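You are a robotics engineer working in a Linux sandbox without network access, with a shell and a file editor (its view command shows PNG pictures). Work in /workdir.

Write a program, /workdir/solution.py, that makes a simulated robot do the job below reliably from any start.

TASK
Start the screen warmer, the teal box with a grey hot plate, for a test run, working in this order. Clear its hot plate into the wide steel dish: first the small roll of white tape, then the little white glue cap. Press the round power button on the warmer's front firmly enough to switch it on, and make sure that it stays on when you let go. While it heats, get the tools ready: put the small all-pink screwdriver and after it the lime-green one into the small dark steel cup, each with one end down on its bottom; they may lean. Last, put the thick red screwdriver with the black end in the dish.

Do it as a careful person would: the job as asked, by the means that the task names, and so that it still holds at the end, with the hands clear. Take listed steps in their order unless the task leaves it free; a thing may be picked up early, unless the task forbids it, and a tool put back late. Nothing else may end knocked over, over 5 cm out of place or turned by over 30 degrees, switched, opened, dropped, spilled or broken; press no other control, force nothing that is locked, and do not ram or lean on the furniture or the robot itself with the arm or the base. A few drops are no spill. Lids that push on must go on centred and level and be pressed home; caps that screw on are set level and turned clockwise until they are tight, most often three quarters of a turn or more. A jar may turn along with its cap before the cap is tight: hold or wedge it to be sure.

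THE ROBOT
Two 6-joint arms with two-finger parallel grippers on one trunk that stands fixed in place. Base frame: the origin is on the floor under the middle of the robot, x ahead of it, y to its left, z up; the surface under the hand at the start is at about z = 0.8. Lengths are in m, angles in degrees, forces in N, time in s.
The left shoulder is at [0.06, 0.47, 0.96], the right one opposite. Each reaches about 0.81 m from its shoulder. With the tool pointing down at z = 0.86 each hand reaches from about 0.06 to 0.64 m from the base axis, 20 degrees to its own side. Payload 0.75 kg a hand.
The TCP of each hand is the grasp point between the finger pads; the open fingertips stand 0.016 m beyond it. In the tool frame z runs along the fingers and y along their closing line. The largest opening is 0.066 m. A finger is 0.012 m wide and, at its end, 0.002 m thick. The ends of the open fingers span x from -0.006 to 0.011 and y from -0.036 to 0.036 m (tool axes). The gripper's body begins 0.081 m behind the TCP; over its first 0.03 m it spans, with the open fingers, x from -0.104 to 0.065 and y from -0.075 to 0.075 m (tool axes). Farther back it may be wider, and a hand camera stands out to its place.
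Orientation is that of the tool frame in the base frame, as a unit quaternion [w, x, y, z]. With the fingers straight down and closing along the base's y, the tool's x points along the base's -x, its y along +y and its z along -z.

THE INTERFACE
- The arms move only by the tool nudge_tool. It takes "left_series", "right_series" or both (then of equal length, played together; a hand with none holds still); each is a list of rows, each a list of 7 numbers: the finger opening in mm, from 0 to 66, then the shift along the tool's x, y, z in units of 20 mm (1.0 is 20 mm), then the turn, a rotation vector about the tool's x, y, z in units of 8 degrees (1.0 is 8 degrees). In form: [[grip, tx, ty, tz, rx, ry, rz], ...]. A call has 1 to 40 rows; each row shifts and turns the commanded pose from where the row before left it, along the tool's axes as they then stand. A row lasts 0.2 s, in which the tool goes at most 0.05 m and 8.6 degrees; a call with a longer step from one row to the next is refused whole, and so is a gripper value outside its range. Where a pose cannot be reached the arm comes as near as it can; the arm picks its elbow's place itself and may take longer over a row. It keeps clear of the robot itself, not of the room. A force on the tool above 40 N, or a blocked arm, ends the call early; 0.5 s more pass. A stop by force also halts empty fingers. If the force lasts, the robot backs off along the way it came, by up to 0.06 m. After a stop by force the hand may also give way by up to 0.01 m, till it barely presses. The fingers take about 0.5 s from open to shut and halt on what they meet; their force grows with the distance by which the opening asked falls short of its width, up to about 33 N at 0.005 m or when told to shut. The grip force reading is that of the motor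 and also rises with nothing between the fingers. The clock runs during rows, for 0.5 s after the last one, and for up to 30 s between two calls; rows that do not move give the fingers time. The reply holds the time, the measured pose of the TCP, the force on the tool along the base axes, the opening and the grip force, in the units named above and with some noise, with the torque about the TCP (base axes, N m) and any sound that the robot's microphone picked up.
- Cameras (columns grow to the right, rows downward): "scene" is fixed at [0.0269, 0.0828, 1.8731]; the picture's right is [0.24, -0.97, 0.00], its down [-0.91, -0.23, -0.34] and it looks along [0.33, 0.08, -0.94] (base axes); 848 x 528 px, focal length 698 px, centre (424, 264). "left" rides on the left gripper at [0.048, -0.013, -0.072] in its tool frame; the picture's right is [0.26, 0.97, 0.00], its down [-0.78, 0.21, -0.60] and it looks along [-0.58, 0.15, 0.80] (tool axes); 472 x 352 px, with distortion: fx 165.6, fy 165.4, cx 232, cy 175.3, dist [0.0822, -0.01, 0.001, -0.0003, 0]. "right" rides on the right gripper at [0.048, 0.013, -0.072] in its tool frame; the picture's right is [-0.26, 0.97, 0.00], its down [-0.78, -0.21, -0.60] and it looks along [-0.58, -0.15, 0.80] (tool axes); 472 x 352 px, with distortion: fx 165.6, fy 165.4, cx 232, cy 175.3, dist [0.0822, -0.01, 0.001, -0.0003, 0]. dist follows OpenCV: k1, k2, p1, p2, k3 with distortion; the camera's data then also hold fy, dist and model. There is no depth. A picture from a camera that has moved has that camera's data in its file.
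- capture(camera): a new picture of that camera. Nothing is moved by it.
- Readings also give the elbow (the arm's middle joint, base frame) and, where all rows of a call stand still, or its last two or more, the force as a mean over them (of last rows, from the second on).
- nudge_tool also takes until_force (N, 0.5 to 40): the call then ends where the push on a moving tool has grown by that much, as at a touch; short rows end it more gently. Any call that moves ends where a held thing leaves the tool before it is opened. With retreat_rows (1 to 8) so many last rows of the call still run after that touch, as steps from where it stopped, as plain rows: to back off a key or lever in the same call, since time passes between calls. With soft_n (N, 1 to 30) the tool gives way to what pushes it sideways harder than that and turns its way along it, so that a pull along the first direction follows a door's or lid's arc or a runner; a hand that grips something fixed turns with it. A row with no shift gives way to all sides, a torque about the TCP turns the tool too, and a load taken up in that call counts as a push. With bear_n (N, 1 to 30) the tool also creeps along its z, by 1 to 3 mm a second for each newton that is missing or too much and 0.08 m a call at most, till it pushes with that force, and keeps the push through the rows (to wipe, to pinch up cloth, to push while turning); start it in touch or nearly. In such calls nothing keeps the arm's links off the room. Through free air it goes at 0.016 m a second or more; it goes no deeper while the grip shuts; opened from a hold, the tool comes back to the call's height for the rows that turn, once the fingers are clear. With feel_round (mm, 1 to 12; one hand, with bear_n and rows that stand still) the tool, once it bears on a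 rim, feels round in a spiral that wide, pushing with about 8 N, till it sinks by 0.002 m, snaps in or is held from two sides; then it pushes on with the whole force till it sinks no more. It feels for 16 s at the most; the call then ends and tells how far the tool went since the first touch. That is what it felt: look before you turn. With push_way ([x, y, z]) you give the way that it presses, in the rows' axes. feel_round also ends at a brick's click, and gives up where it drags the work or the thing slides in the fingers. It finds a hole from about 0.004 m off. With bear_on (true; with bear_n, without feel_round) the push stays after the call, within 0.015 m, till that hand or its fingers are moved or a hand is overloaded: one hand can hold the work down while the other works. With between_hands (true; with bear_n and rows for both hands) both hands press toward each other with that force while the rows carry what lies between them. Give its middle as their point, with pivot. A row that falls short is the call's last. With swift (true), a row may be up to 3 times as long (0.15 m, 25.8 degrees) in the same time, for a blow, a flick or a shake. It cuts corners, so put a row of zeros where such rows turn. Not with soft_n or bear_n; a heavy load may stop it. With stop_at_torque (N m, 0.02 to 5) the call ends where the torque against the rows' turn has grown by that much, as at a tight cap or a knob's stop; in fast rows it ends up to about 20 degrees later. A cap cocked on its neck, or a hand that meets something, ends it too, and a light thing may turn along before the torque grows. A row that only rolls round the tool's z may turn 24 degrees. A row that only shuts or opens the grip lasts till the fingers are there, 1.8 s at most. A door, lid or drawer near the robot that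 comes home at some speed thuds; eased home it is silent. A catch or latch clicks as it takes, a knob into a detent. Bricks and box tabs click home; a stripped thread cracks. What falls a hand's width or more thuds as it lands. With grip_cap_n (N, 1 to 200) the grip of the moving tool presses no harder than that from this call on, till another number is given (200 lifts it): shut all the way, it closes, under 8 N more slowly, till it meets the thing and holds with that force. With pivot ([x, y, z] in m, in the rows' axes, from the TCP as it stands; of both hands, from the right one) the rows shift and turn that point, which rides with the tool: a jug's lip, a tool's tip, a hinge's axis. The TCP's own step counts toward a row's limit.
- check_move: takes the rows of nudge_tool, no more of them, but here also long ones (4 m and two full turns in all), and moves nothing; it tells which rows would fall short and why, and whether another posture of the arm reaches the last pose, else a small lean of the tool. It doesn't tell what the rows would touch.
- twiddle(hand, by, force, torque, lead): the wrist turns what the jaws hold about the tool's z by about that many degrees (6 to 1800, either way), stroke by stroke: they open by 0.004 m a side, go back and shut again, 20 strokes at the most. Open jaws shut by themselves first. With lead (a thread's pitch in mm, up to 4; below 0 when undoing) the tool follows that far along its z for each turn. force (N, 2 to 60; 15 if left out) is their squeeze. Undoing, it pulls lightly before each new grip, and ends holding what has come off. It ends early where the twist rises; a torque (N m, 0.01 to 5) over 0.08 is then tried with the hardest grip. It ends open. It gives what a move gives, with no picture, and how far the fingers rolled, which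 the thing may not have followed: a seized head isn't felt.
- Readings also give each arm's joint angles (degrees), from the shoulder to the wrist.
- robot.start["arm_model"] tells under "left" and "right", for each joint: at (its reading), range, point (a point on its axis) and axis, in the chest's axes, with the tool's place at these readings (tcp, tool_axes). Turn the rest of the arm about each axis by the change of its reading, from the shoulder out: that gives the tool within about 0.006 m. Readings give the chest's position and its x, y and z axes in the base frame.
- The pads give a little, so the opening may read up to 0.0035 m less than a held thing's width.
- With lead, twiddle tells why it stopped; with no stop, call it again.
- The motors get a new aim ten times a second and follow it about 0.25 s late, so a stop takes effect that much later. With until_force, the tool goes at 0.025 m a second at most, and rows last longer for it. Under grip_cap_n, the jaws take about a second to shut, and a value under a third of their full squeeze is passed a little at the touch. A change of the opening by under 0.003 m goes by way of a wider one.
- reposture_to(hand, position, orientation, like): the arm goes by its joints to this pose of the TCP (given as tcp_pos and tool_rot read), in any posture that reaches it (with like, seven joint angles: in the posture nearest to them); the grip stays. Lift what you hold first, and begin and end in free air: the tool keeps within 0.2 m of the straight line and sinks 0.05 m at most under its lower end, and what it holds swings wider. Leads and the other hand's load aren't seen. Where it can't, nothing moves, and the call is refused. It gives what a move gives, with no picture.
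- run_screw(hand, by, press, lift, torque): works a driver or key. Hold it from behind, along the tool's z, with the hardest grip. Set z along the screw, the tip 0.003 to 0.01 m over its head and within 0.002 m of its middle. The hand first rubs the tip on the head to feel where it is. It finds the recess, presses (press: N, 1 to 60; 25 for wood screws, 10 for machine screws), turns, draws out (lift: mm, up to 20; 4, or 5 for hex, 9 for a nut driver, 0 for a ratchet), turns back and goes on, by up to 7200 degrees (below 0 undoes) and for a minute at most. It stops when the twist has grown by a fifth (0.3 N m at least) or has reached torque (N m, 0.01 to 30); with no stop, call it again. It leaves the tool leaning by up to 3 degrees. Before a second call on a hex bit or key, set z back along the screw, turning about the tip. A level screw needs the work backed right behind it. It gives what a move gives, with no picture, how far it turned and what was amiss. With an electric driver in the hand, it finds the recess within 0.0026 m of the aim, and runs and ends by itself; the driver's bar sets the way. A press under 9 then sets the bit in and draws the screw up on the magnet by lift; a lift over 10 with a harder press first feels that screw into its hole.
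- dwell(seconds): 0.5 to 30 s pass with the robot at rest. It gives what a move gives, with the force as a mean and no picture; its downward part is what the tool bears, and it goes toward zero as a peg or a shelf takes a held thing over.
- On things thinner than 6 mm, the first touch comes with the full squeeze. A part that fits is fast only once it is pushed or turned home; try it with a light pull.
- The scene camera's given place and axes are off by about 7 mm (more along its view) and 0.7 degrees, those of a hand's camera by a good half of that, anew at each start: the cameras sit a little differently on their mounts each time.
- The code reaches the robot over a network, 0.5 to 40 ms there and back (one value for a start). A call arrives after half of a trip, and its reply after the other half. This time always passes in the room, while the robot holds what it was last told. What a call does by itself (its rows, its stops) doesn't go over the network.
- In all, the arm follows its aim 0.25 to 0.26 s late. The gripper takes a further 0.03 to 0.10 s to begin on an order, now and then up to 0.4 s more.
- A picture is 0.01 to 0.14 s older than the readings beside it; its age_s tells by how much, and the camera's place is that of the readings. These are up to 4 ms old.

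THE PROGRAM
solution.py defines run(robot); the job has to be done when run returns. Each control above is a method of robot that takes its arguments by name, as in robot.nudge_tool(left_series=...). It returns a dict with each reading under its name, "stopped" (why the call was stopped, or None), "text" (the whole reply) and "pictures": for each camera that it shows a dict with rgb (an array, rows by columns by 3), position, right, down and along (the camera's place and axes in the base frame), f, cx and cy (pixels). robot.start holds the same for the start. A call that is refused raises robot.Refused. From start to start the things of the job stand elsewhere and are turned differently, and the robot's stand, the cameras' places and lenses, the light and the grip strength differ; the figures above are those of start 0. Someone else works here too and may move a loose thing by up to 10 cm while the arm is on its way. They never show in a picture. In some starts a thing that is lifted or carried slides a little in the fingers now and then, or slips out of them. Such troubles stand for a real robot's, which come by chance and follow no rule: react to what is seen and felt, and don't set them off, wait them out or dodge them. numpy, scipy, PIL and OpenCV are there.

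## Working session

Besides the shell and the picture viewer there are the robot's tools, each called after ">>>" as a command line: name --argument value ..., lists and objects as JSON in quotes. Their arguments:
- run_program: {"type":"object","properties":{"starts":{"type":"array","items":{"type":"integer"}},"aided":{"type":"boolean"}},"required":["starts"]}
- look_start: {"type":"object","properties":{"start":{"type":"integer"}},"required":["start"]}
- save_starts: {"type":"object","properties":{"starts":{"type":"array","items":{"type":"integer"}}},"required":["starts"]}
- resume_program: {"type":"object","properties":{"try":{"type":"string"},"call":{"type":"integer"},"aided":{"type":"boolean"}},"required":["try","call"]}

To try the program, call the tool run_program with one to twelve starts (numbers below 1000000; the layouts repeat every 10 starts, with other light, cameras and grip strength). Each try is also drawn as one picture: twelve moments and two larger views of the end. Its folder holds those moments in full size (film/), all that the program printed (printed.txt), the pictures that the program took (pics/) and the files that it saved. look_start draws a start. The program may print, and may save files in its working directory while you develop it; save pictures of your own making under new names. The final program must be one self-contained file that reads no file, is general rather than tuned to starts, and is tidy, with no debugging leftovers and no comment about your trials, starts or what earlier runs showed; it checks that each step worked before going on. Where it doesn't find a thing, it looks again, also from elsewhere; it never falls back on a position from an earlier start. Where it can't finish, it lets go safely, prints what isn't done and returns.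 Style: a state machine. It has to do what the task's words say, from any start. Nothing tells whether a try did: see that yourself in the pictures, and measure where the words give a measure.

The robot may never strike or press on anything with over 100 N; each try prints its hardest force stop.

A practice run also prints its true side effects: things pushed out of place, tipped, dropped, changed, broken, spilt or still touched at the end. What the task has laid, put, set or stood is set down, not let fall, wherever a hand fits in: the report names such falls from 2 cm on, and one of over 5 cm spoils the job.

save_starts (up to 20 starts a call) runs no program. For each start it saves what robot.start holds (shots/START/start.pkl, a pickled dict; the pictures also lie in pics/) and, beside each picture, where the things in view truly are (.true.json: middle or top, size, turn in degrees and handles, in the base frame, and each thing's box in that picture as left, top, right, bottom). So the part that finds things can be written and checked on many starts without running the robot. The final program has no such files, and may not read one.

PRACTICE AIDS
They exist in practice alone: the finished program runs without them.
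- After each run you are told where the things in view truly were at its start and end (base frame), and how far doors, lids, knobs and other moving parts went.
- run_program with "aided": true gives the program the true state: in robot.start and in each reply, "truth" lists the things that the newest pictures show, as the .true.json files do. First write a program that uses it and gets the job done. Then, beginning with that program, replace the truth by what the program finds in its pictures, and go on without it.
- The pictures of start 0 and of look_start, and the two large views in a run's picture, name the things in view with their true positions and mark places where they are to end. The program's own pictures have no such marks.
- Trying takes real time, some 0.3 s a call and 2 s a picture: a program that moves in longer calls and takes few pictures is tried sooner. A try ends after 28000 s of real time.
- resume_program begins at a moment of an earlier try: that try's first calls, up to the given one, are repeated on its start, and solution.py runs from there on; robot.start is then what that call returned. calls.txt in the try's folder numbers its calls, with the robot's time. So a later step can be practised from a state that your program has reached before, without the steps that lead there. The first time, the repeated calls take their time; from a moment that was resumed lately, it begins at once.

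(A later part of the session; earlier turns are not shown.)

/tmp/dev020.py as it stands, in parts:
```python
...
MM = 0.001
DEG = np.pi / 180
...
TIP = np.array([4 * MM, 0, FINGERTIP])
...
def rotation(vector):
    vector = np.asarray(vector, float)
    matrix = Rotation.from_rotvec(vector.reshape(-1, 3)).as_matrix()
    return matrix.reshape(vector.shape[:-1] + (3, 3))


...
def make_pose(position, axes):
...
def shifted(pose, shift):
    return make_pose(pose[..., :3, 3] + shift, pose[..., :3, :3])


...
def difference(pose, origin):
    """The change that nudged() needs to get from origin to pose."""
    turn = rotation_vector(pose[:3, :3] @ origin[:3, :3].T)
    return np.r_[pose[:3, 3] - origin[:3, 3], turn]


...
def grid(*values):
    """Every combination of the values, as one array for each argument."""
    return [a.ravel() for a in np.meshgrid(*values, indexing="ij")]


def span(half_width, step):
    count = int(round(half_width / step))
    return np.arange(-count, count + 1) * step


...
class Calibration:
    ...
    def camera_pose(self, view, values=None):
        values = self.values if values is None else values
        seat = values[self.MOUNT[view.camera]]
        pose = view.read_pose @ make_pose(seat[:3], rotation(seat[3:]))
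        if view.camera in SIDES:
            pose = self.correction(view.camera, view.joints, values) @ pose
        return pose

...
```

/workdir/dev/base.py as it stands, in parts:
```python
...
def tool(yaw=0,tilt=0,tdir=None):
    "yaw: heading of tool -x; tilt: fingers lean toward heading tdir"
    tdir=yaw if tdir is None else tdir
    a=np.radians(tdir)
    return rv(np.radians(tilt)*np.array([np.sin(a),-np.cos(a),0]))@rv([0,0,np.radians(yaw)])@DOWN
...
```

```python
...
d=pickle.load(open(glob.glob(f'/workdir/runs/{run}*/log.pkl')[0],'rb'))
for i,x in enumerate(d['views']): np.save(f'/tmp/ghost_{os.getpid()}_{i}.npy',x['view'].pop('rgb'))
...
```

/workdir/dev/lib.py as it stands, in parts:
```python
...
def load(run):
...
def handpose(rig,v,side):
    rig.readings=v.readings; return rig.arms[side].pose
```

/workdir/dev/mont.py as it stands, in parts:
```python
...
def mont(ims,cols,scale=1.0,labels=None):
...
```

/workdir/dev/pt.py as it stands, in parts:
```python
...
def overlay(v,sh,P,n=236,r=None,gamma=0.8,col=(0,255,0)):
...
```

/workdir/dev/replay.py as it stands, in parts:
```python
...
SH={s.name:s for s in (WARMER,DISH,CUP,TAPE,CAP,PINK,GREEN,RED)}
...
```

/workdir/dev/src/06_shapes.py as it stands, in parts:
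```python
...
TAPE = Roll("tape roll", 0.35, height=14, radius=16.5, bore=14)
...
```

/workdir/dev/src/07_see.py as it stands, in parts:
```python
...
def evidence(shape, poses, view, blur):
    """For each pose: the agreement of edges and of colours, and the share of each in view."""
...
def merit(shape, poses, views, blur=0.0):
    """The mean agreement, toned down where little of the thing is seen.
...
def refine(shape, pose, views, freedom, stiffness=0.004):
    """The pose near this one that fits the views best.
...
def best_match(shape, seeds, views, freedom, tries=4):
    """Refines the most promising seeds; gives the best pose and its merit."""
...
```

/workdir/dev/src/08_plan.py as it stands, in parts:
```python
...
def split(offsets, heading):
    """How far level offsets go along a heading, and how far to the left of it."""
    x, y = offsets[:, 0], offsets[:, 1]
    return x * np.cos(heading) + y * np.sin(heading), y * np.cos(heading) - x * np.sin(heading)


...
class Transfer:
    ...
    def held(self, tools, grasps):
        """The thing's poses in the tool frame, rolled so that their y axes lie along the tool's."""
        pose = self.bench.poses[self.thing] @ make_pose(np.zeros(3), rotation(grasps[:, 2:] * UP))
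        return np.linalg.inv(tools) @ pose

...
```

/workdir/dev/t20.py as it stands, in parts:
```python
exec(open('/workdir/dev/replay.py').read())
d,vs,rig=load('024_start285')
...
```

View /workdir/view/a.png

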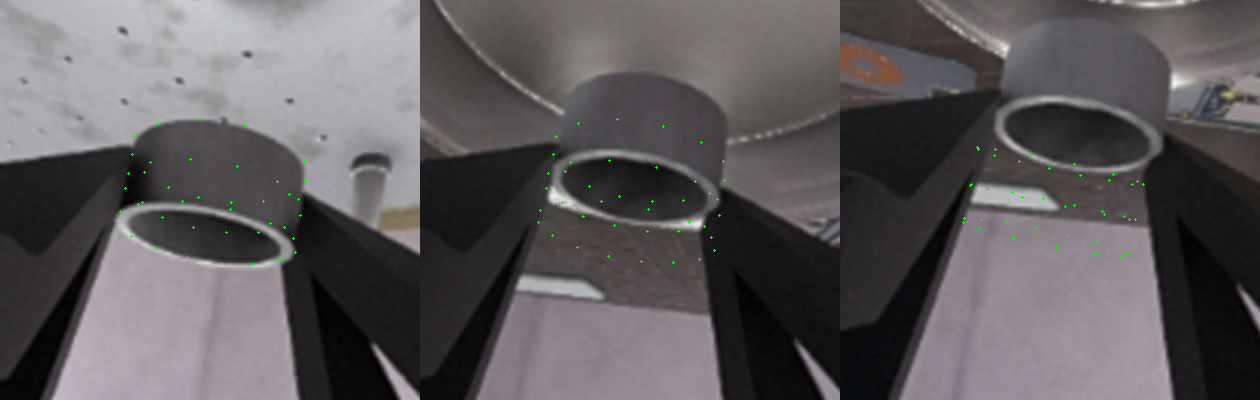

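```bash
cd /workdir && sed -n 1,155p dev/src/07_see.py
```

```text
# -------------------------------------------------------------------------- perception

# The share of a shape's least merit that will do where the thing is bound to be.
LEEWAY = 0.63
# How far round its last place a thing is first looked for.
NEARBY = 0.13


@functools.lru_cache(maxsize=64)
def cue_image(view, cue, blur):
    """A view's edges, as doubled angles with a length up to 1, or its likeness to a colour."""
    if blur:
        image = cv2.GaussianBlur(cue_image(view, cue, 0), None, blur)
        return image * np.float32(np.hypot(1, blur / 2)) if cue == "edge" else image
    image = cv2.GaussianBlur(view.rgb.astype(np.float32) / 255, None, 0.6)
    if cue == "edge":
        image = np.sqrt(image + 0.02)
        dx, dy = (cv2.Sobel(image, -1, *order, scale=1 / 8) for order in ((1, 0), (0, 1)))
        xx, yy, xy = (np.mean(p, axis=2) * view.clear for p in (dx * dx, dy * dy, dx * dy))
        scale = 0.6 * (xx + yy) + cv2.GaussianBlur(xx + yy, None, 2) + 0.004**2
        return cv2.GaussianBlur(np.dstack([yy - xx, -2 * xy]) / scale[..., None], None, 0.5)
    grey = cv2.cvtColor(image, cv2.COLOR_RGB2GRAY)
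    if cue == "around":
        return cv2.resize(ndimage.percentile_filter(grey[1::3, 1::3], 78, 11), grey.shape[::-1])
    if cue == "gleam":
        excess = grey / (cue_image(view, "around", 0) + 0.01) - 1
        return cue_image(view, "white", 0) * np.clip(excess / 0.1, 0, 1)
    hsv = cv2.split(cv2.cvtColor(image, cv2.COLOR_RGB2HSV))
    hsv = (np.where(hsv[0] > 270, hsv[0] - 360, hsv[0]), *hsv[1:])
    likeness = view.clear
    for values, (low, high), softness in zip(hsv, COLOURS[cue], (10, 0.15, 0.1)):
        inside = np.minimum(values - low, high - values) / softness
        likeness = likeness * np.clip(inside + 0.5, 0, 1)
    return likeness


def evidence(shape, poses, view, blur):
    """For each pose: the agreement of edges and of colours, and the share of each in view."""
    camera = np.einsum("ni,nij->nj", view.position - poses[:, :3, 3], poses[:, :3, :3])
    if shape.round:
        spin = rotation(heading_of(camera)[:, None] * UP)
        poses = make_pose(poses[:, :3, 3], poses[:, :3, :3] @ spin)
        camera = np.einsum("ni,nij->nj", camera, spin)
    blur = blur / np.median(view.pixel_size(poses[:, :3, 3]))
    blur = 0 if blur < 0.7 else min(2 ** round(np.log2(blur)), 8)
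    sums = np.zeros((3, 2, len(poses)))
    for cue, marks in shape.marks.items():
        points, values, *normals = marks.transpose(1, 0, 2)
        facing = np.maximum(*(camera @ n.T - np.sum(n * points, axis=1) for n in normals)) > 0
        if cue == "gleam":
            facing &= poses[:, 2, :3] @ normals[0].T > 0.5
        pixels = view.project(carry(poses, points))
        seen = facing * lookup(view.clear, pixels)
        found = lookup(cue_image(view, cue, blur), pixels)
        if cue == "gleam":
            # Nothing can outshine a glare, so there the outline has to do.
            seen *= lookup(cue_image(view, "around", 0), pixels) < 0.9
        if cue == "edge":
            run = view.project(carry(poses, points + 0.5 * MM * values)) - pixels
            x, y = run[..., 0], run[..., 1]
            found = (found[..., 0] * (x * x - y * y) + found[..., 1] * 2 * x * y)
            found, weight = found / (x * x + y * y + 1e-9), np.ones(len(points))
        else:
            found, weight = found * values[:, 0], np.maximum(values[:, 0], 0)
        sums[:, int(cue != "edge")] += np.sum(found * seen, 1), seen @ weight, facing @ weight
    return sums[:2] / np.maximum(sums[2], 1)


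def weigh(shape, poses, views, blur=0.0):
    """The evidence of all views together; nearer views count for more."""
    total = np.zeros((2, 2, len(poses)))
    for view in views:
        pixels = view.project(poses[:, :3, 3])
        margin = shape.size / view.pixel_size(poses[:, :3, 3])
        size = np.array(view.clear.shape[::-1]) / 2
        shown = np.flatnonzero(np.max(np.abs(pixels - size) - size, axis=1) < margin.clip(0, 200))
        for first in range(0, len(shown), 500):
            some = shown[first : first + 500]
            weight = MM / np.maximum(view.pixel_size(poses[some, :3, 3]), 0.7 * MM)
            total[..., some] += evidence(shape, poses[some], view, blur) * weight
    return total


def merit(shape, poses, views, blur=0.0):
    """The mean agreement, toned down where little of the thing is seen.

    In sharp pictures a colour counts only as far as the outline bears it out.
    """
    agreement, seen = weigh(shape, poses, views, blur)
    seen += min(0.05 + 0.1 * len(views), 0.4)
    outline = agreement[0] / seen[0]
    if len(shape.marks) == 1:
        return outline
    return np.minimum(agreement.sum(axis=0) / seen.sum(axis=0), 1.0 if blur else 2 * outline)


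def refine(shape, pose, views, freedom, stiffness=0.004):
    """The pose near this one that fits the views best.

    Each row of the freedom is a change of pose of about the size that is to be expected.
    """
    shares, spread = np.zeros(len(freedom)), 1.0
    for blur in (min(2.5 * MM, shape.radius / 4), 1.0 * MM, 0.0):
        def score(trials):
            poses = nudged(pose, trials @ freedom)
            return merit(shape, poses, views, blur) - stiffness * np.sum(trials**2, axis=1)

        shares, best = maximise(score, shares, spread, rounds=5, count=64)
        spread *= 0.45
    return nudged(pose, shares @ freedom), best


def resting(shape, places, heading, lean):
    """Poses in which the shape's lower end is at these places and just touches down."""
    axes = axis_axes(heading, lean)
    middle = places + axes[..., 2] * np.sign(axes[..., 2:, 2].round(6)) * shape.length / 2
    middle[..., 2] = places[..., 2] + shape.depth_below(lean)
    return make_pose(middle, axes)


def showing_colour(shape, poses, views):
    """Those of the poses at which some view shows the shape's main colour."""
    if shape.colour is None:
        return poses
    points = carry(poses, shape.probe[None])[:, 0]
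    likeness = [view.sample(cue_image(view, shape.colour, 1), points) for view in views]
    return poses[np.max(likeness, axis=0) > 0.3]


def most_coloured(shape, points, views, count):
    """Indices of so many sets of points at which the views show most of the shape's colour."""
    likeness = sum(view.sample(cue_image(view, shape.colour, 1), points) for view in views)
    return np.argsort(-likeness.mean(axis=1))[:count]


def best_of(matches):
    return max(matches, key=lambda match: match[1])


def best_match(shape, seeds, views, freedom, tries=4):
    """Refines the most promising seeds; gives the best pose and its merit."""
    if not len(seeds):
        return None, 0.0
    blur = 1.2 * MM if shape is CAP else max(2.5 * MM, shape.radius / 25)
    merits = merit(shape, seeds, views, blur)
    matches = []
    for _ in range(tries):
        seed = seeds[np.argmax(merits)]
        matches.append(refine(shape, seed, views, freedom(shape, seed)))
        apart = np.linalg.norm(seeds[:, :3, 3] - seed[:3, 3], axis=1) / shape.size
        turned = np.linalg.norm(seeds[:, :3, 2] - seed[:3, 2], axis=1)
        merits[apart + turned < 0.6] = -1
    return best_of(matches)
```

```bash
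cd /workdir && sed -n 200,452p dev/src/07_see.py; grep -l SLID runs/*/dbg.txt; du -sh runs; df -h . | tail -1
```

```text
    def local(self, shape, points):
        return (points - self.middle(shape)) @ self.poses[shape][:3, :3]

    def over(self, holder, points):
        """Tells which points are above the warmer or within a vessel's rim."""
        if holder not in self.poses:
            return np.zeros(points.shape[:-1], bool)
        flat = self.local(holder, points)[..., :2]
        if holder is WARMER:
            return np.all(np.abs(flat) < WARMER.PLATE[:2], axis=-1)
        return np.linalg.norm(flat, axis=-1) < holder.radius

    def holders(self):
        return [holder for holder in (WARMER, DISH, CUP) if holder in self.poses]

    def holder_at(self, place):
        """The warmer or vessel that a thing at this place rests in, or None for the table."""
        return next((holder for holder in self.holders() if self.over(holder, place)), None)

    def ground(self, points):
        """The height of what a thing would rest on at these places."""
        height = np.full(points.shape[:-1], self.table)
        for holder in self.holders():
            height[self.over(holder, points)] = self.middle(holder)[2] + holder.floor
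        return height

    def distance(self, points, shapes):
        """For each set of points, its least distance from these shapes, up to 0.1 m."""
        nearest = np.full(points.shape[:-2], 0.1)
        for shape in shapes:
            size = np.hypot(shape.radius, shape.length / 2)
            offset = points - self.middle(shape)
            near = np.einsum("...i,...i", offset, offset) < (size + 0.05) ** 2
            distance = np.full(near.shape, 0.1)
            distance[near] = shape.distance(self.local(shape, points[near]))
            nearest = np.minimum(nearest, distance.min(axis=-1))
        return nearest

    def seeds(self, shape, holder, upright, centre, reach):
        """Batches of poses in which the shape might rest there, near the centre if given."""
        step = 10 * MM if shape is WARMER else 2 * MM if shape is CAP else 4 * MM
        low, high = self.LOW, self.HIGH
        if centre is not None:
            low, high = centre[:2] - reach, centre[:2] + reach
        places = Sheet(low, high, self.table, step).points()
        if isinstance(shape, Solid):
            places[:, 2] = self.ground(places)
            places = places[self.over(holder, places) if holder else places[:, 2] == self.table]
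        headings, leans = [0.0], [0.0]
        if shape is WARMER:
            headings = np.arange(90, 270, 6) * DEG
        elif not upright:
            headings = np.arange(0, 360, 10 if shape.slender else 24) * DEG
            leans = [90 * DEG if shape.slender else shape.lying]
            if shape.slender and isinstance(holder, Vessel):
                leans = holder.leans
        for heading, lean in itertools.product(headings, leans):
            yield resting(shape, places, heading, lean)

    @staticmethod
    def freedom(shape, pose, view=None):
        """The ways in which a resting thing may differ from the pose that stands for it.

        Given a single view, they are only those that it shows well.
        """
        shifts, turns = np.diag([3 * MM, 3 * MM, 2.5 * MM]), []
        if view is not None:
            shifts = 3 * MM * np.linalg.svd([view.position - pose[:3, 3]])[2][1:]
        leaning = lean_of(pose) > 5 * DEG
        if leaning or shape is WARMER:
            turns.append((4 if shape is WARMER or shape.slender else 12) * DEG * UP)
        if leaning and view is None:
            turns.append(4 * DEG * unit(np.cross(UP, pose[:3, 2])))
        return block_diag(shifts, np.reshape(turns, (-1, 3)))

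    def into(self, vessel, thing, view):
        """The view with the vessel's near wall masked, and the colours of the thing's neighbours."""
        clear = view.without(vessel.near_wall(self.poses[vessel], view.position))
        for other in set(self.contents(vessel)) - {thing}:
            for tint in other.tints:
                clear.clear[cue_image(view, tint, 2) > 0.4] = 0
        return clear

    def unhidden(self, shape, holder, views):
        """The views with those bodies masked that would hide the shape where it rests."""
        if isinstance(shape, Vessel):
            others = [thing for thing in self.contents(shape) if thing.slender]
        elif isinstance(holder, Vessel):
            return [self.into(holder, shape, view) for view in views]
        elif holder or shape is WARMER:
            return views
        else:
            others = self.holders()
        bodies = [carry(self.poses[other], other.hull) for other in others]
        return [view.without(bodies) for view in views]

    def newly_there(self, poses, views):
        """Drops the poses at which the scene camera sees no change since the start."""
        points = poses[:, :3, 3]
        for view in views:
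            if view.camera == "scene":
                change = cv2.blur(cv2.absdiff(view.rgb, self.first_view.rgb), (3, 3)).max(axis=2)
                seen = view.sample(view.clear * self.first_view.clear, points) > 0.9
                return poses[~seen | (view.sample(change, points) > 20)]
        return poses

    def match_on(self, shape, holder, views, centre=None, reach=0.0):
        """The best pose of the shape on this ground, and its merit.

        A small thing on its side fits more by chance, and has to fit better for that.
        """
        clear, matches = self.unhidden(shape, holder, views), []
        small = shape in (TAPE, CAP)
        for upright in (True, False) if small else (not shape.slender,):
            batches = self.seeds(shape, holder, upright, centre, reach)
            seeds = np.concatenate([showing_colour(shape, batch, clear) for batch in batches])
            if small and holder is None:
                seeds = self.newly_there(seeds, views)
            if isinstance(holder, Vessel):
                room = holder.room_inside(self.local(holder, carry(seeds, shape.spine)))
                seeds = seeds[room.min(axis=1) > 0]
            pose, quality = best_match(shape, seeds, clear, self.freedom)
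            matches.append((pose, quality - 0.1 * (small and not upright)))
        dbg_match(shape, holder, matches, views)
        return best_of(matches)

    def match_propped(self, shape, views, centre):
        """The best pose of a long thing that may lean on or lie across anything, and its merit.

        With so much freedom it fits more by chance, and has to fit better for that.
        """
        places = Sheet(centre[:2] - NEARBY, centre[:2] + NEARBY, self.table, 4 * MM).points()
        places = np.concatenate([places + height * MM * UP for height in range(8, 80, 4)])
        places = places[most_coloured(shape, places[:, None], views, 400)]
        axes = axis_axes(*grid(np.arange(0, 360, 12) * DEG, np.arange(30, 151, 12) * DEG))
        seeds = make_pose(places[:, None], axes).reshape(-1, 4, 4)
        seeds = seeds[most_coloured(shape, carry(seeds, shape.spine), views, 4000)]
        pose, quality = best_match(shape, seeds, views, self.freedom)
        dbg('propped', shape.name, round(quality, 2), pose[:3, 3], pose[:3, 2])
        return pose, quality - 0.1

    def match_in_place(self, shape, views):
        """The best pose of the shape close to where it was last seen, and its merit."""
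        pose = self.poses[shape]
        freedom = self.freedom(shape, pose, views[0] if len(views) == 1 else None)
        views = self.unhidden(shape, self.holder_at(pose[:3, 3]), views)
        return refine(shape, pose, views, freedom)

    def match(self, shape, views, centre=None, reach=NEARBY, elsewhere=True):
        """A pose of the shape that fits the views, or else the best there is, and its merit.

        A loose thing is looked for on the same ground as the centre, and only then elsewhere.
        The place where it was last seen is favoured, unless that is in doubt.
        """
        expected, others = None, []
        if isinstance(shape, Solid):
            expected = None if centre is None else self.holder_at(centre)
            others = [h for h in (None, *self.holders()) if elsewhere and h is not expected]
        matches = [self.match_on(shape, expected, views, centre, reach)]
        if self.knows(shape):
            matches.append(self.match_in_place(shape, views))
            dbg('in place', shape.name, round(matches[1][1], 2), (matches[1][0] - self.poses[shape])[:3, 3] / MM)
            matches = [
                (pose, quality + 0.05 * self.close_to(shape, pose))
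                for pose, quality in matches if pose is not None
            ]
        if centre is None or best_of(matches)[1] < shape.least_merit:
            matches += [self.match_on(shape, holder, views, centre, reach) for holder in others]
        return best_of(matches)

    def contents(self, holder):
        things = [shape for shape in self.poses if isinstance(shape, Solid)]
        return [thing for thing in things if self.holder_at(self.middle(thing)) is holder]

    def settle(self, thing):
        """Brings a thing to rest on the ground, whose height is better known than its own."""
        pose, place = self.poses[thing], self.middle(thing).copy()
        lean = thing.lying if thing.slender or lean_of(pose) > 45 * DEG else 0.0
        place[2] = self.ground(place[None])[0] + thing.depth_below(lean)
        if pose[2, 3] < place[2] + 6 * MM and not isinstance(self.holder_at(place), Vessel):
            self.poses[thing] = make_pose(place, axis_axes(heading_of(pose[:3, 2]), lean))

    def note(self, shape, pose, quality, leeway=1.0):
        """Takes the pose over if it is good enough, and else doubts the old one.

        A vessel takes its contents along.
        """
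        if quality < leeway * shape.least_merit:
            self.doubted.add(shape)
            return False
        self.doubted.discard(shape)
        for thing in self.contents(shape):
            shift = (pose[:3, 3] - self.middle(shape)) * (1, 1, 0)
            self.poses[thing] = shifted(self.poses[thing], shift)
        self.poses[shape] = pose
        return True

    def update(self, shape, views, centre=None, reach=NEARBY):
        """Notes where the shape is if the views show it well enough; tells whether they do."""
        return self.note(shape, *self.match(shape, views, centre, reach))

    def seen_in(self, thing, vessel, views, leeway=1.0):
        """Notes how the thing lies in the vessel; tells whether it is seen to rest there."""
        match = self.match(thing, views, self.middle(vessel), vessel.radius, elsewhere=False)
        return self.note(thing, *match, leeway) and self.rests_in(thing, vessel)

    def follow(self, shape, view):
        """Brings the shape's place up to date; tells whether the view shows it still there.

        The cap gets some leeway, as a single view shows little of it on a glaring plate.
        """
        pose, quality = self.match_in_place(shape, [view])
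        dbg('follow', shape.name, round(quality, 2), (pose - self.poses[shape])[:3, 3] / MM, view.index)
        _STASH.append((shape.name, pose, quality, [view.index]))
        return self.note(shape, pose, quality, LEEWAY if shape is CAP else 1.0)

    def gone(self, shape, view):
        """Tells whether the view has the shape's place in plain sight, without the shape."""
        pose = self.poses[shape]
        clear = self.unhidden(shape, self.holder_at(pose[:3, 3]), [view])[0]
        if evidence(shape, pose[None], clear, 0)[1, 0, 0] < 0.6:
            return False
        quality = self.match_in_place(shape, [view])[1]
        dbg('gone?', shape.name, round(quality, 2), view.index)
        return quality < 0.85 * shape.least_merit

    def rests_in(self, thing, vessel):
        """Tells whether the thing is within the vessel, with its lowest part on the bottom."""
        skin = self.local(vessel, carry(self.poses[thing], thing.skin))
        lowest = skin[np.argmin(skin[:, 2])]
        return np.hypot(*lowest[:2]) < vessel.radius and lowest[2] < vessel.floor + 10 * MM

    def match_button(self, views):
        """The button's pose on the warmer's front, and its merit."""
        warmer = self.poses[WARMER]
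        places = np.column_stack(grid(
            WARMER.BODY[0] + Button.STANDOFF, span(0.1, 2 * MM), span(0.026, 2 * MM)
        ))
        seeds = warmer @ make_pose(places, axis_axes(0.0, 90 * DEG))
        freedom = np.hstack([seeds[0, :3, :3].T, np.zeros((3, 3))]) * [[2 * MM], [2 * MM], [MM]]
        return best_match(BUTTON, seeds, views, lambda *_: freedom)


def display_lit(button, view):
    """Tells whether bright digits show in the display that lies beside the button."""
    points = carry(button, Button.DISPLAY)
    seen = view.sample(view.clear, points) > 0.9
    if seen.mean() < 0.6:
        raise Setback("the warmer's display is hidden")
    brightness = view.sample(view.rgb, points)[seen].max(axis=1).astype(float)
    dbg('display', np.percentile(brightness, [10, 50, 90, 95]), view.index)
    dark, bright = np.percentile(brightness, (10, 90))
    return bright > dark + 70
runs/014_start21/dbg.txt
runs/015_start62/dbg.txt
runs/019_start231/dbg.txt
runs/024_start285/dbg.txt
11G	runs
/dev/vda        252G   13G   69G  16% /
```

```bash
cd /workdir && cat > dev/t21.py <<'E'
exec(open('/workdir/dev/replay.py').read())
import sys
def match_load2(shape, tool, held, view):
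    freedom = np.zeros((5, 6))
    freedom[:3, :3] = tool[:3, :3].T * [[3 * MM], [MM], [2 * MM]]
    freedom[3:, 3:] = tool[:3, 1:3].T * [[3 * DEG], [DEG]]
    old, old_merit = refine(shape, tool @ held, [view], freedom / 2)
    along, across, swivel = grid(span(max(0.3 * shape.length, 12*MM), 4 * MM), span(8*MM,4*MM), span(80 * DEG, 8 * DEG))
    swivel = rotation(swivel[:, None] * (0, 1, 0))
    seeds = tool @ make_pose(TIP - swivel @ TIP, swivel) @ held
    seeds = shifted(seeds, along[:, None] * seeds[:, :3, 2] + across[:,None]*seeds[:,:3,0])
    new, new_merit = best_match(shape, seeds, [view], lambda *_: freedom, tries=3)
    shown = evidence(shape, np.array([old, new]), view, 0)[0].sum(axis=0)
    return old_merit,new_merit,shown,difference(np.linalg.inv(tool) @ new, held) / ([MM] * 3 + [DEG] * 3), (new-tool@held)[:3,3]/MM
for run in sys.argv[1:]:
  for f in sorted(glob.glob(f'/workdir/runs/{run}*/log.pkl')):
    name_=f.split('/')[-2]
    d,vs,rig=load(name_+'/')
    for name,pose,q,idx in d['stash']:
        if q==-2:
            v=vs[idx[0]]; rig.calibration.values=v.cal.copy(); v.pose=rig.calibration.camera_pose(v); tool=handpose(rig,v,v.camera)
            o,n,s,df,w=match_load2(SH[name],tool,np.linalg.inv(tool)@pose,v)
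            slid=n>max(o+.12,.42) and s[1]>1.2*s[0]
            if slid or n>o+0.08 or o<0.3: print(name_,idx,name[:5],'%.2f %.2f'%(o,n),s.round(2),df.round(),w.round(),'SLID' if slid else '',flush=True)
E
(python3 dev/t21.py 024 020 > /tmp/a.txt &  python3 dev/t21.py 018 019 > /tmp/b.txt; wait); cat /tmp/a.txt /tmp/b.txt
```

```text
024_start281 [60] pink  0.48 0.61 [0.58 0.75] [ -3.   0.  12.  -0. -13.  -1.] [ 3. 11. -6.] SLID
024_start281 [88] red s 0.31 0.39 [0.37 0.46] [-0.  0. 14. -0.  9.  0.] [ 8. -7. -9.] 
024_start282 [95] red s 0.30 0.42 [0.38 0.44] [ 1.  0. -9.  0. -9.  1.] [-6.  4.  5.] 
024_start285 [30] tape  0.15 0.43 [0.22 0.34] [-10.   0.  -3.   0.  20.  -1.] [ 5. -3.  9.] SLID
024_start285 [31] tape  0.26 0.35 [0.2  0.21] [ 9.  1.  1. -0. -0. -1.] [-5.  4. -7.] 
020_start218 [95] red s 0.28 0.34 [0.39 0.39] [-2.  1.  6.  0. -1.  2.] [ 3. -4. -4.] 
020_start240 [92] red s 0.18 0.35 [0.2  0.26] [ 17.   1. -29.  -0.  66.   0.] [-0. 25. 23.] 
020_start242 [27] tape  0.36 0.46 [0.52 0.37] [-14.  -0.   1.   0.  15.  -1.] [-5. 10.  9.] 
020_start242 [71] lime- 0.29 0.33 [0.26 0.24] [-3.  0. 10. -0. 12.  1.] [  2.   2. -10.] 
019_start218 [99] lime- 0.20 0.38 [0.16 0.2 ] [  9.   0. -47.  -0. -57.  -0.] [-35.  -3.  32.] 
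019_start219 [99] red s 0.25 0.26 [0.28 0.36] [17. -0. -1.  0. 41. -1.] [10. 14.  5.] 
019_start231 [88] red s 0.38 0.51 [0.39 0.57] [-5.  1.  9. -0. 14.  0.] [ 2. -9. -4.] SLID
```

```bash
cd /workdir && cat > dev/t22.py <<'E'
exec(open('/workdir/dev/replay.py').read())
d,vs,rig=load('024_start285')
ims=[]
name,pose,q,idx=[s for s in d['stash'] if s[2]==-2][0]
v=vs[27]; rig.calibration.values=v.cal.copy(); tool=handpose(rig,v,'left'); held=np.linalg.inv(tool)@pose
print(held)
for i in (30,31):
    v=vs[i]; rig.calibration.values=v.cal.copy(); v.pose=rig.calibration.camera_pose(v); tool=handpose(rig,v,'left')
    x,z,r=grid(span(16*MM,1*MM),span(16*MM,1*MM),span(40*DEG,4*DEG))
    H=make_pose(held[:3,3]+np.column_stack([x,0*x,z]),rotation(r[:,None]*(0,1,0))@held[:3,:3])
    m=merit(TAPE,tool@H,[v],0); ok=x>0
    for sel in (ok,~ok):
        k=np.flatnonzero(sel)[np.argmax(m[sel])]; print(i,m[k].round(2),x[k]/MM,z[k]/MM,r[k]/DEG, evidence(TAPE,(tool@H[k])[None],v,0).ravel().round(2), tool[2,:3])
        ims.append(overlay(v,TAPE,tool@H[k],n=300))
wr('a',mont(ims,4))
E
python3 dev/t22.py; grep -n "TAPE" -A8 dev/src/06_shapes.py | head -60
```

```text
[[-0.7372 -0.0014 -0.6757  0.0035]
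 [ 0.0009  1.     -0.0031  0.    ]
 [ 0.6757 -0.0029 -0.7372  0.0119]
 [ 0.      0.      0.      1.    ]]
30 0.53 6.0 6.0 0.0 [0.37 0.43 0.67 0.63] [-0.6661 -0.005  -0.7459]
30 0.44 -9.0 -4.0 20.0 [0.33 0.   0.54 0.  ] [-0.6661 -0.005  -0.7459]
31 0.52 6.0 5.0 0.0 [0.34 0.42 0.66 0.59] [-0.6759 -0.0082 -0.7369]
31 0.35 -15.0 7.0 20.0 [0.32 0.   0.69 0.  ] [-0.6759 -0.0082 -0.7369]
263:TAPE = Roll("tape roll", 0.35, height=14, radius=16.5, bore=14)
264-CAP = Cap("glue cap", 0.35, height=22, flange=6.3, foot=4.9, top=2.9)
265-# The screwdrivers' sections run from the tip to the rear end.
266-PINK = Solid("pink screwdriver", 0.38, "pink", [
267-    (9.5, 1, None), (9, 2.2, None), (13, 3.6, "pink"), (16, 6.2, "pink"), (20.5, 4.7, "pink"),
268-    (15.5, 6.2, "pink"), (18.5, 4.7, "pink"), (8.5, 8, "pink"),
269-])
270-GREEN = Solid("lime-green screwdriver", 0.36, "lime", [
271-    (20, 1, None), (13.5, 4.5, None), (40.5, 6.7, "lime"), (34, 5.3, "lime"), (9.5, 10.3, "orange"),
```

View /workdir/view/a.png

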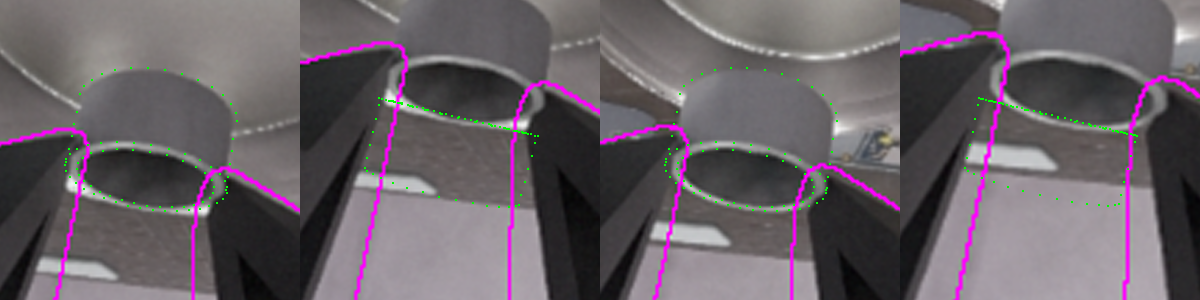

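```bash
cd /workdir && cat dev/slides.py; cat dev/troubles.py | head -40; grep -B1 SLID runs/014_start21/dbg.txt runs/015_start62/dbg.txt runs/019_start231/dbg.txt | cut -c1-200
```

```text
# largest in-hand jumps between consecutive calls (aided runs)
exec(open('/workdir/dev/replay.py').read())
TN={'tape':'tape roll','glue':'glue cap','pink':'pink screwdriver','lime':'green screwdriver','red':'red screwdriver'}
for run in sorted(sum((glob.glob(f'/workdir/runs/{p}*') for p in sys.argv[1:]),[])):
    name=run.split('/')[-1]; d,vs,rig=load(name+'/'); L=open(run+'/dbg.txt').read().split('\n'); s=name[:4]+name[9:]; a=None
    for l in L:
        if '===== CARRY' in l and a is None: a=int(l[1:].split()[0])-1; th=TN[l.split('CARRY ')[1].split()[0].split('-')[0]]
        if a and any(f'===== {w}' in l for w in('CHECK','NEXT')):
            side=[x for x in SIDES if x+'_series' in d['calls'][a-1][1]][0]; X=[]
            for c in range(a,int(l[1:].split()[0])+1):
                n,k,r=d['calls'][c-1]; rig.readings=r if n!='capture' else rig.readings; arm=rig.arms[side]
                if n=='nudge_tool' and side+'_series' in k and k[side+'_series'][-1][0]>0: break
                T=[t for t in r.get('truth',[]) if t['name']==th]
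                if T and n=='nudge_tool': X.append((np.array(T[0]['centre'])-arm.pose[:3,3])@arm.pose[:3,:3]*1e3)
            if len(X)>1:
                X=np.array(X); e=X-X[0]; k=np.argmax(np.linalg.norm(e,axis=1)); s+=f' {th[:3]}{e[k].round().astype(int).tolist()}'.replace(', ',',')
            a=None
    print(s)
# usage: troubles.py RUNGLOB ; (aided) things that jumped while no hand was near, and slides of held things in the tool frame
import pickle,glob,sys,numpy as np
from scipy.spatial.transform import Rotation as R
N={'tape roll':'tape','glue cap':'cap','pink screwdriver':'pink','green screwdriver':'green','red screwdriver':'red','steel parts dish':'dish','steel rinse cup':'cup','screen warmer':'warmer'}
n=0
for f in sorted(glob.glob(f'/workdir/runs/{sys.argv[1]}*/log.pkl')):
    try: d=pickle.load(open(f,'rb'))
    except Exception: continue
    last={}; ev=[]
    for i,(nm_,k,r) in enumerate(d.get('calls',[])):
        for t in r.get('truth',[]):
            nm=N.get(t['name'])
            if not nm or 'left_tcp_pos' not in r: continue
            c=np.array(t['centre']); hand=None
            for s in('left','right'):
                if np.linalg.norm(c-r[s+'_tcp_pos'])<0.06: hand=s
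            loc=hand and R.from_quat(np.roll(r[hand+'_tool_rot'],-1)).inv().apply(c-r[hand+'_tcp_pos'])
            held=hand and 0.0025<r[hand+'_opening']<0.04 and r[hand+'_grip_force']>5 and c[2]>0.86 and nm not in('dish','cup','warmer')
            if nm in last:
                c0,h0,l0,held0=last[nm]
                if not hand and not h0 and np.linalg.norm(c-c0)>0.015: ev.append(f'{i+1}:{nm} moved {np.round((c-c0)*1000).astype(int).tolist()}')
                if held and held0 and np.linalg.norm(loc-l0)>0.0045: ev.append(f'{i+1}:{nm} slid {np.round((loc-l0)*1000).astype(int).tolist()}')
                if held0 and not hand: ev.append(f'{i+1}:{nm} lost')
            last[nm]=(c,hand,loc,held)
    n+=bool(last)
    if ev: print(f.split('/')[-2],*ev)
print(n,'aided runs')
runs/014_start21/dbg.txt-[283 620s] load red screwdriver 0.2 0.31 [0.1319 0.2124] [11.2559  0.2175 29.4241 -0.1911 41.5156  0.525 ] 89
runs/014_start21/dbg.txt:[283 620s] SLID
--
runs/015_start62/dbg.txt-[269 644s] load red screwdriver 0.23 0.43 [0.2132 0.2653] [30.8796 -2.0442 -5.9645  0.0637 66.338  -0.1019] 88
runs/015_start62/dbg.txt:[269 644s] SLID
--
runs/019_start231/dbg.txt-[273 612s] load red screwdriver 0.38 0.51 [0.3939 0.5992] [-4.9598  0.0498  2.1118  0.     -4.7153  1.7156] 88
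runs/019_start231/dbg.txt:[273 612s] SLID
```

```bash
cd /workdir && python3 dev/troubles.py 0 2>&1 | cut -c1-260 | tail -40
```

```text
015_start62 223:green slid [-4, 2, 0]
015_start73 85:tape slid [-6, 1, 0] 119:cap slid [-1, -5, -9] 122:cap slid [-5, 0, -1] 186:pink slid [0, 5, -3] 271:red slid [-6, -3, -1]
015_start84 131:cap slid [-1, -4, -2] 192:pink slid [-1, 4, -3]
015_start99 65:tape slid [-4, 4, 6] 69:tape slid [10, -4, -2] 108:cap slid [-4, 5, 11] 111:cap slid [11, -5, -1] 172:pink slid [9, 32, -20] 258:red slid [0, -12, 1]
016_start101 63:tape slid [0, -6, 7] 64:tape lost 101:tape slid [0, 5, 2] 200:cap lost
016_start102 80:tape slid [-4, -2, -2] 119:cap lost 412:pink lost 487:green lost 518:green slid [-3, 1, 3]
016_start103 68:tape lost 116:cap slid [0, 0, -6] 120:cap slid [-5, 1, 0] 232:green lost 268:green slid [4, 6, -2] 334:red slid [-7, 3, -1]
016_start104 301:pink lost 338:pink slid [-4, 3, -1] 375:green lost 443:red lost
016_start105 82:tape slid [1, 2, 4] 86:tape lost 230:pink slid [1, 4, 4] 317:red lost
018_start201 77:tape slid [5, -8, 0] 80:tape slid [0, 5, 0] 120:cap slid [1, 5, 3] 181:pink slid [5, 10, -1] 225:green slid [0, 8, 5] 269:red slid [-5, 5, 3]
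018_start210 64:tape slid [0, 4, 5] 67:tape slid [1, -4, -2] 107:cap slid [-2, 5, 0] 110:cap slid [1, -5, -1] 174:pink slid [4, -23, -8]
018_start212 256:red slid [-3, -3, -2]
018_start214 186:pink slid [-1, 3, -3]
018_start215 63:tape slid [1, 3, 5] 174:pink slid [0, 5, 0]
019_start216 64:tape slid [2, 5, 9] 67:tape slid [1, -8, -3] 109:cap slid [-1, 8, 1] 112:cap slid [1, -5, -3] 179:pink slid [7, -28, -8] 266:red slid [6, -6, -5]
019_start217 64:tape slid [-2, -8, -7] 67:tape slid [1, 11, 1] 104:cap slid [-1, -7, -7] 107:cap slid [2, 9, 4] 215:green slid [-2, 9, 0] 328:red slid [-8, 8, 4]
019_start218 76:tape slid [3, 7, 7] 79:tape slid [-3, -12, -5] 119:cap slid [-5, 11, 0] 122:cap slid [-4, -11, -4] 185:pink slid [0, -8, 3] 233:green slid [-2, -4, 0] 288:green slid [-4, -10, 0] 291:green slid [3, 17, -5] 336:red slid [-10, -4, -4]
019_start219 76:tape slid [-3, 5, 13] 79:tape slid [10, -3, -1] 121:cap slid [-4, 5, 5] 124:cap slid [10, -4, -2] 215:pink slid [-8, -8, -16] 216:pink slid [11, -9, -1] 264:green slid [-6, -12, -3] 310:red slid [3, -5, -2]
019_start223 63:tape slid [1, -2, -10] 66:tape slid [-7, 2, 0] 108:cap slid [3, -11, 2] 173:pink slid [0, 5, -3] 221:green slid [5, 9, 2] 261:red slid [-5, -2, -1]
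019_start231 64:tape slid [-2, -5, -6] 109:cap slid [-1, -4, -5] 112:cap slid [1, 5, 1] 179:pink slid [5, 3, 3] 229:green slid [2, 9, 7]
020_start217 39:cap moved [86, 48, 0] 62:cap lost 64:tape slid [-2, -8, -8] 67:tape slid [2, 11, 4] 106:cap slid [0, -7, -1] 109:cap slid [1, 10, 3] 222:green slid [-3, 7, -1] 266:red slid [-9, 2, 4]
020_start218 77:tape slid [2, 8, 11] 80:tape slid [-2, -10, -3] 120:cap slid [1, 7, 2] 123:cap slid [-3, -12, -6] 186:pink slid [7, 4, 3] 187:pink slid [-5, 3, 0] 233:green slid [4, 0, 5] 274:red slid [-10, 1, -6]
020_start240 65:tape slid [0, 5, 4] 68:tape slid [2, -5, -1] 107:cap slid [0, 4, 3] 110:cap slid [1, -5, 0] 196:pink slid [5, 0, 5] 244:green slid [2, -4, 0]
020_start244 176:pink slid [0, -5, 0]
020_start249 63:tape slid [-1, 7, 14] 66:tape slid [10, -6, 0] 107:cap slid [-2, 5, 12] 110:cap slid [8, -4, -2] 176:pink slid [5, 30, -15] 224:green slid [11, -9, 0] 265:red slid [3, -6, -3]
021_start250 87:tape slid [1, 4, 5] 90:tape slid [1, -5, -1] 133:cap slid [2, -4, -1] 224:pink slid [9, -24, -1] 272:green slid [3, -5, 0]
021_start251 87:tape slid [-1, -5, -6] 93:tape slid [1, 6, 2] 157:cap slid [0, -5, -5] 224:pink slid [5, 10, -1] 229:pink slid [-2, 1, -8] 298:pink slid [-5, 2, -3] 341:green slid [0, 4, 2] 412:red slid [-4, -3, 3]
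021_start253 86:tape slid [-1, -4, -9] 92:tape slid [-5, -1, 0] 131:cap slid [1, 0, -5] 135:cap slid [-5, 0, 0] 274:pink slid [-9, 1, 2] 339:green slid [-7, 7, 3] 397:red slid [-3, 5, -2]
021_start255 39:cap moved [46, 48, 0] 62:cap lost 64:tape slid [0, 2, 4]
021_start256 98:tape slid [-2, 9, 0] 104:tape slid [3, -7, -1] 146:cap slid [0, 5, 7] 149:cap slid [1, -7, -2] 258:pink slid [-3, 11, -4] 327:pink slid [5, -5, 3] 367:green slid [6, -5, 3] 410:red slid [-4, -3, -2]
021_start258 64:tape slid [1, 6, 5] 70:tape slid [-3, -9, -3] 108:cap slid [1, 7, 2] 111:cap slid [-3, -11, -6] 204:pink slid [7, 4, 4] 205:pink slid [-6, 4, 0] 254:green slid [-2, 11, 6] 260:pink moved [7, 15, 2] 260:green slid [3, 0, -14] 263:green lost 320:
022_start250 86:tape slid [0, 4, 5] 89:tape slid [1, -5, 0] 132:cap slid [-2, 6, 0] 135:cap slid [2, -5, -1] 228:pink slid [0, -16, 9] 277:green slid [3, -6, 0] 350:green slid [2, -1, -4] 426:red slid [4, -3, -1]
022_start264 193:pink slid [0, 4, -3]
022_start267 65:tape slid [-2, -8, -8] 68:tape slid [3, 11, 6] 132:cap slid [-1, -8, -2] 136:cap slid [0, 8, -2] 140:cap slid [0, -9, 1] 146:cap slid [1, 10, 3] 284:green slid [1, 11, 10] 349:red slid [-2, -6, -6] 352:red slid [-10, 2, 6]
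023_start270 71:tape lost 106:tape slid [2, -5, -1] 142:cap slid [4, -2, 2] 170:cap slid [-1, 6, 1] 173:cap slid [0, -4, -2] 178:cap slid [-2, 4, 1] 243:pink slid [-2, 9, -5] 288:green lost 351:green moved [0, 2, 33]
023_start271 64:tape slid [0, -4, -5] 67:tape slid [0, 5, 3] 109:cap lost 143:cap slid [3, 4, 3] 209:pink slid [5, 10, -1] 253:green lost 284:green slid [2, -2, -5] 322:red lost 355:cup moved [56, -71, 7] 355:green moved [55, -91, -29]
023_start273 77:tape slid [0, -8, 2] 80:tape slid [-6, 0, 0] 120:cap lost 170:cap slid [0, -12, 1] 173:cap slid [-5, 0, 0] 299:green lost
023_start275 103:cap lost 251:pink lost 345:tape moved [1, 35, 0] 345:red lost
023_start276 64:tape slid [3, 8, 12] 65:tape lost 102:tape slid [-4, 16, -2] 143:cap slid [0, 5, 6] 146:cap slid [3, -7, -2] 147:cap lost 214:pink slid [3, -18, 10] 257:green lost 288:green slid [-2, 5, 4] 331:red slid [3, 6, -1]
69 aided runs
```

```bash
cd /workdir && (python3 dev/slides.py 014 015 018 > /tmp/a.txt & python3 dev/slides.py 019 020 021 022 > /tmp/b.txt; wait); cat /tmp/a.txt /tmp/b.txt | python3 -c "
import sys,re,numpy as np
for l in sys.stdin:
    n=l.split()[0]
    for t,v in re.findall(r'(\w+)\[([-\d,]+)\]',l):
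        v=np.array(v.split(','),int)
        if np.linalg.norm(v)>=4.5: print(n,t,v,end='; ')
"
```

```text
014_21 tap [-5  2  1]; 014_21 glu [ 1  0 -5]; 014_21 pin [ 4 -2  5]; 014_26 tap [-7 -7 15]; 014_26 glu [-1 -9  5]; 014_26 pin [ 3  7 -2]; 014_26 gre [8 1 0]; 014_26 red [-1  6  3]; 014_28 tap [ 4 -4 -3]; 014_28 glu [-3  5  2]; 014_28 pin [-5 -5  0]; 014_28 gre [1 5 0]; 014_30 tap [4 2 1]; 014_30 glu [-1 -4  2]; 014_30 pin [ 1  5 -1]; 014_47 glu [ 6  3 -3]; 014_47 pin [ 5 -1  2]; 014_47 gre [-5 -1 -1]; 015_26 tap [-3 -7  4]; 015_26 glu [2 6 3]; 015_26 pin [ 5  7 -2]; 015_26 gre [6 1 1]; 015_26 red [0 7 1]; 015_30 tap [6 5 0]; 015_30 glu [-2 -4  2]; 015_30 gre [ 4 -2  1]; 015_30 red [2 7 2]; 015_62 tap [ 0  9 -1]; 015_62 glu [ 4  3 -7]; 015_62 pin [ 5 -2  2]; 015_62 gre [ 1 -6  2]; 015_62 red [ 0  6 -2]; 015_62 red [ 0  6 -2]; 015_73 tap [-6 12 -4]; 015_73 glu [  7  -2 -12]; 015_73 pin [10 -7  3]; 015_73 gre [8 9 0]; 015_73 red [ 6  9 -3]; 015_84 tap [1 6 0]; 015_84 glu [ 5  2 -5]; 015_99 tap [ -2 -13   5]; 015_99 glu [-9 -7  9]; 015_99 pin [-6 -2  5]; 015_99 gre [-6 -7  0]; 015_99 red [10  3  5]; 018_201 tap [-5 -2  0]; 018_201 glu [ 2  3 -3]; 018_201 pin [ 4 -1  2]; 018_201 gre [0 5 0]; 018_210 tap [-1 -6  2]; 018_210 glu [5 5 0]; 018_210 pin [ 3  5 -1]; 018_210 red [ 6 -3  2]; 018_212 tap [ 5  0 -5]; 018_212 glu [-3  6 -2]; 018_212 gre [5 4 1]; 018_212 red [-5  0  0]; 018_214 tap [ 4 -2 -3]; 018_214 glu [-3  4  0]; 019_216 tap [ -1 -10   5]; 019_216 glu [9 4 0]; 019_216 pin [4 8 0]; 019_216 gre [ 3 -5  2]; 019_216 red [4 8 3]; 019_217 tap [-2  6 -1]; 019_217 glu [-3  5  0]; 019_217 gre [-3 -4 -2]; 019_217 gre [-2 -6  1]; 019_218 tap [ 5 -2 -4]; 019_218 glu [ 0  9 -1]; 019_218 pin [6 1 3]; 019_218 gre [1 6 2]; 019_218 gre [3 4 0]; 019_218 red [-5 -3 -2]; 019_219 tap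 [-7 -5 11]; 019_219 glu [ 9 -8  2]; 019_219 pin [4 2 6]; 019_219 gre [-5 -8  1]; 019_219 red [-1 -9  4]; 019_223 tap [11 -1 -9]; 019_223 glu [-8 -1  3]; 019_223 pin [ 6 -5  1]; 019_223 gre [ 4 10  0]; 019_223 red [-10   0  -3]; 019_231 tap [ 3  0 -4]; 019_231 glu [ 3  2 -4]; 019_231 gre [1 6 2]; 019_231 red [-2 -4 -1]; 020_217 tap [-1  5  0]; 020_218 tap [ 7 -2 -1]; 020_218 glu [ 6  3 -4]; 020_218 pin [-5 -4 -1]; 020_218 gre [ 5  5 -1]; 020_240 tap [-3 -4  2]; 020_240 glu [ 0 -7 -1]; 020_240 gre [ 1 -4  2]; 020_240 red [ 5 -2  0]; 020_242 tap [ 6 -1 -5]; 020_242 glu [ 4  6 -3]; 020_242 pin [ 7 -3  2]; 020_242 red [-6  1 -1]; 020_244 tap [ 3 -3 -3]; 020_244 red [-5 -1  1]; 020_249 tap [-8  1  8]; 020_249 glu [-7 -6  7]; 020_249 pin [-3 -2  5]; 020_249 gre [-5 -3  1]; 020_249 red [-1 -6  2]; 021_250 tap [-2 -4  2]; 021_250 glu [ 1 -4 -2]; 021_250 pin [ 1  5 -1]; 021_251 tap [ 2  1 -4]; 021_251 glu [ 2 -3 -4]; 021_251 pin [-3  1 -8]; 021_251 gre [-2  4 -1]; 021_253 tap [ 9 -3 -9]; 021_253 glu [ 7  9 -6]; 021_253 pin [-2 -5  3]; 021_253 pin [4 7 0]; 021_253 gre [ 0 10 -2]; 021_253 red [-11  -1  -3]; 021_256 tap [ 5  6 -1]; 021_256 glu [ -1 -10   2]; 021_256 pin [-3 -5 -2]; 021_256 pin [-4 -1  3]; 021_256 gre [ 4 -3  1]; 021_256 red [ 4 -3  1]; 021_258 tap [ 7  0 -5]; 021_258 glu [ 7  3 -4]; 021_258 pin [-7 -3  0]; 021_258 gre [  0  -2 -16]; 021_258 red [ 5 -1 -1]; 022_250 tap [-2 -4  3]; 022_250 glu [ 3 -4 -1]; 022_250 pin [ 2  5 -1]; 022_250 red [1 5 2]; 022_262 tap [ 6 -1 -6]; 022_262 glu [ 5  6 -3]; 022_262 red [ 2  6 -2]; 022_264 tap [7 0 2]; 022_264 glu [ 5  4 -1]; 022_264 red [-4 -2 -1]; 
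```

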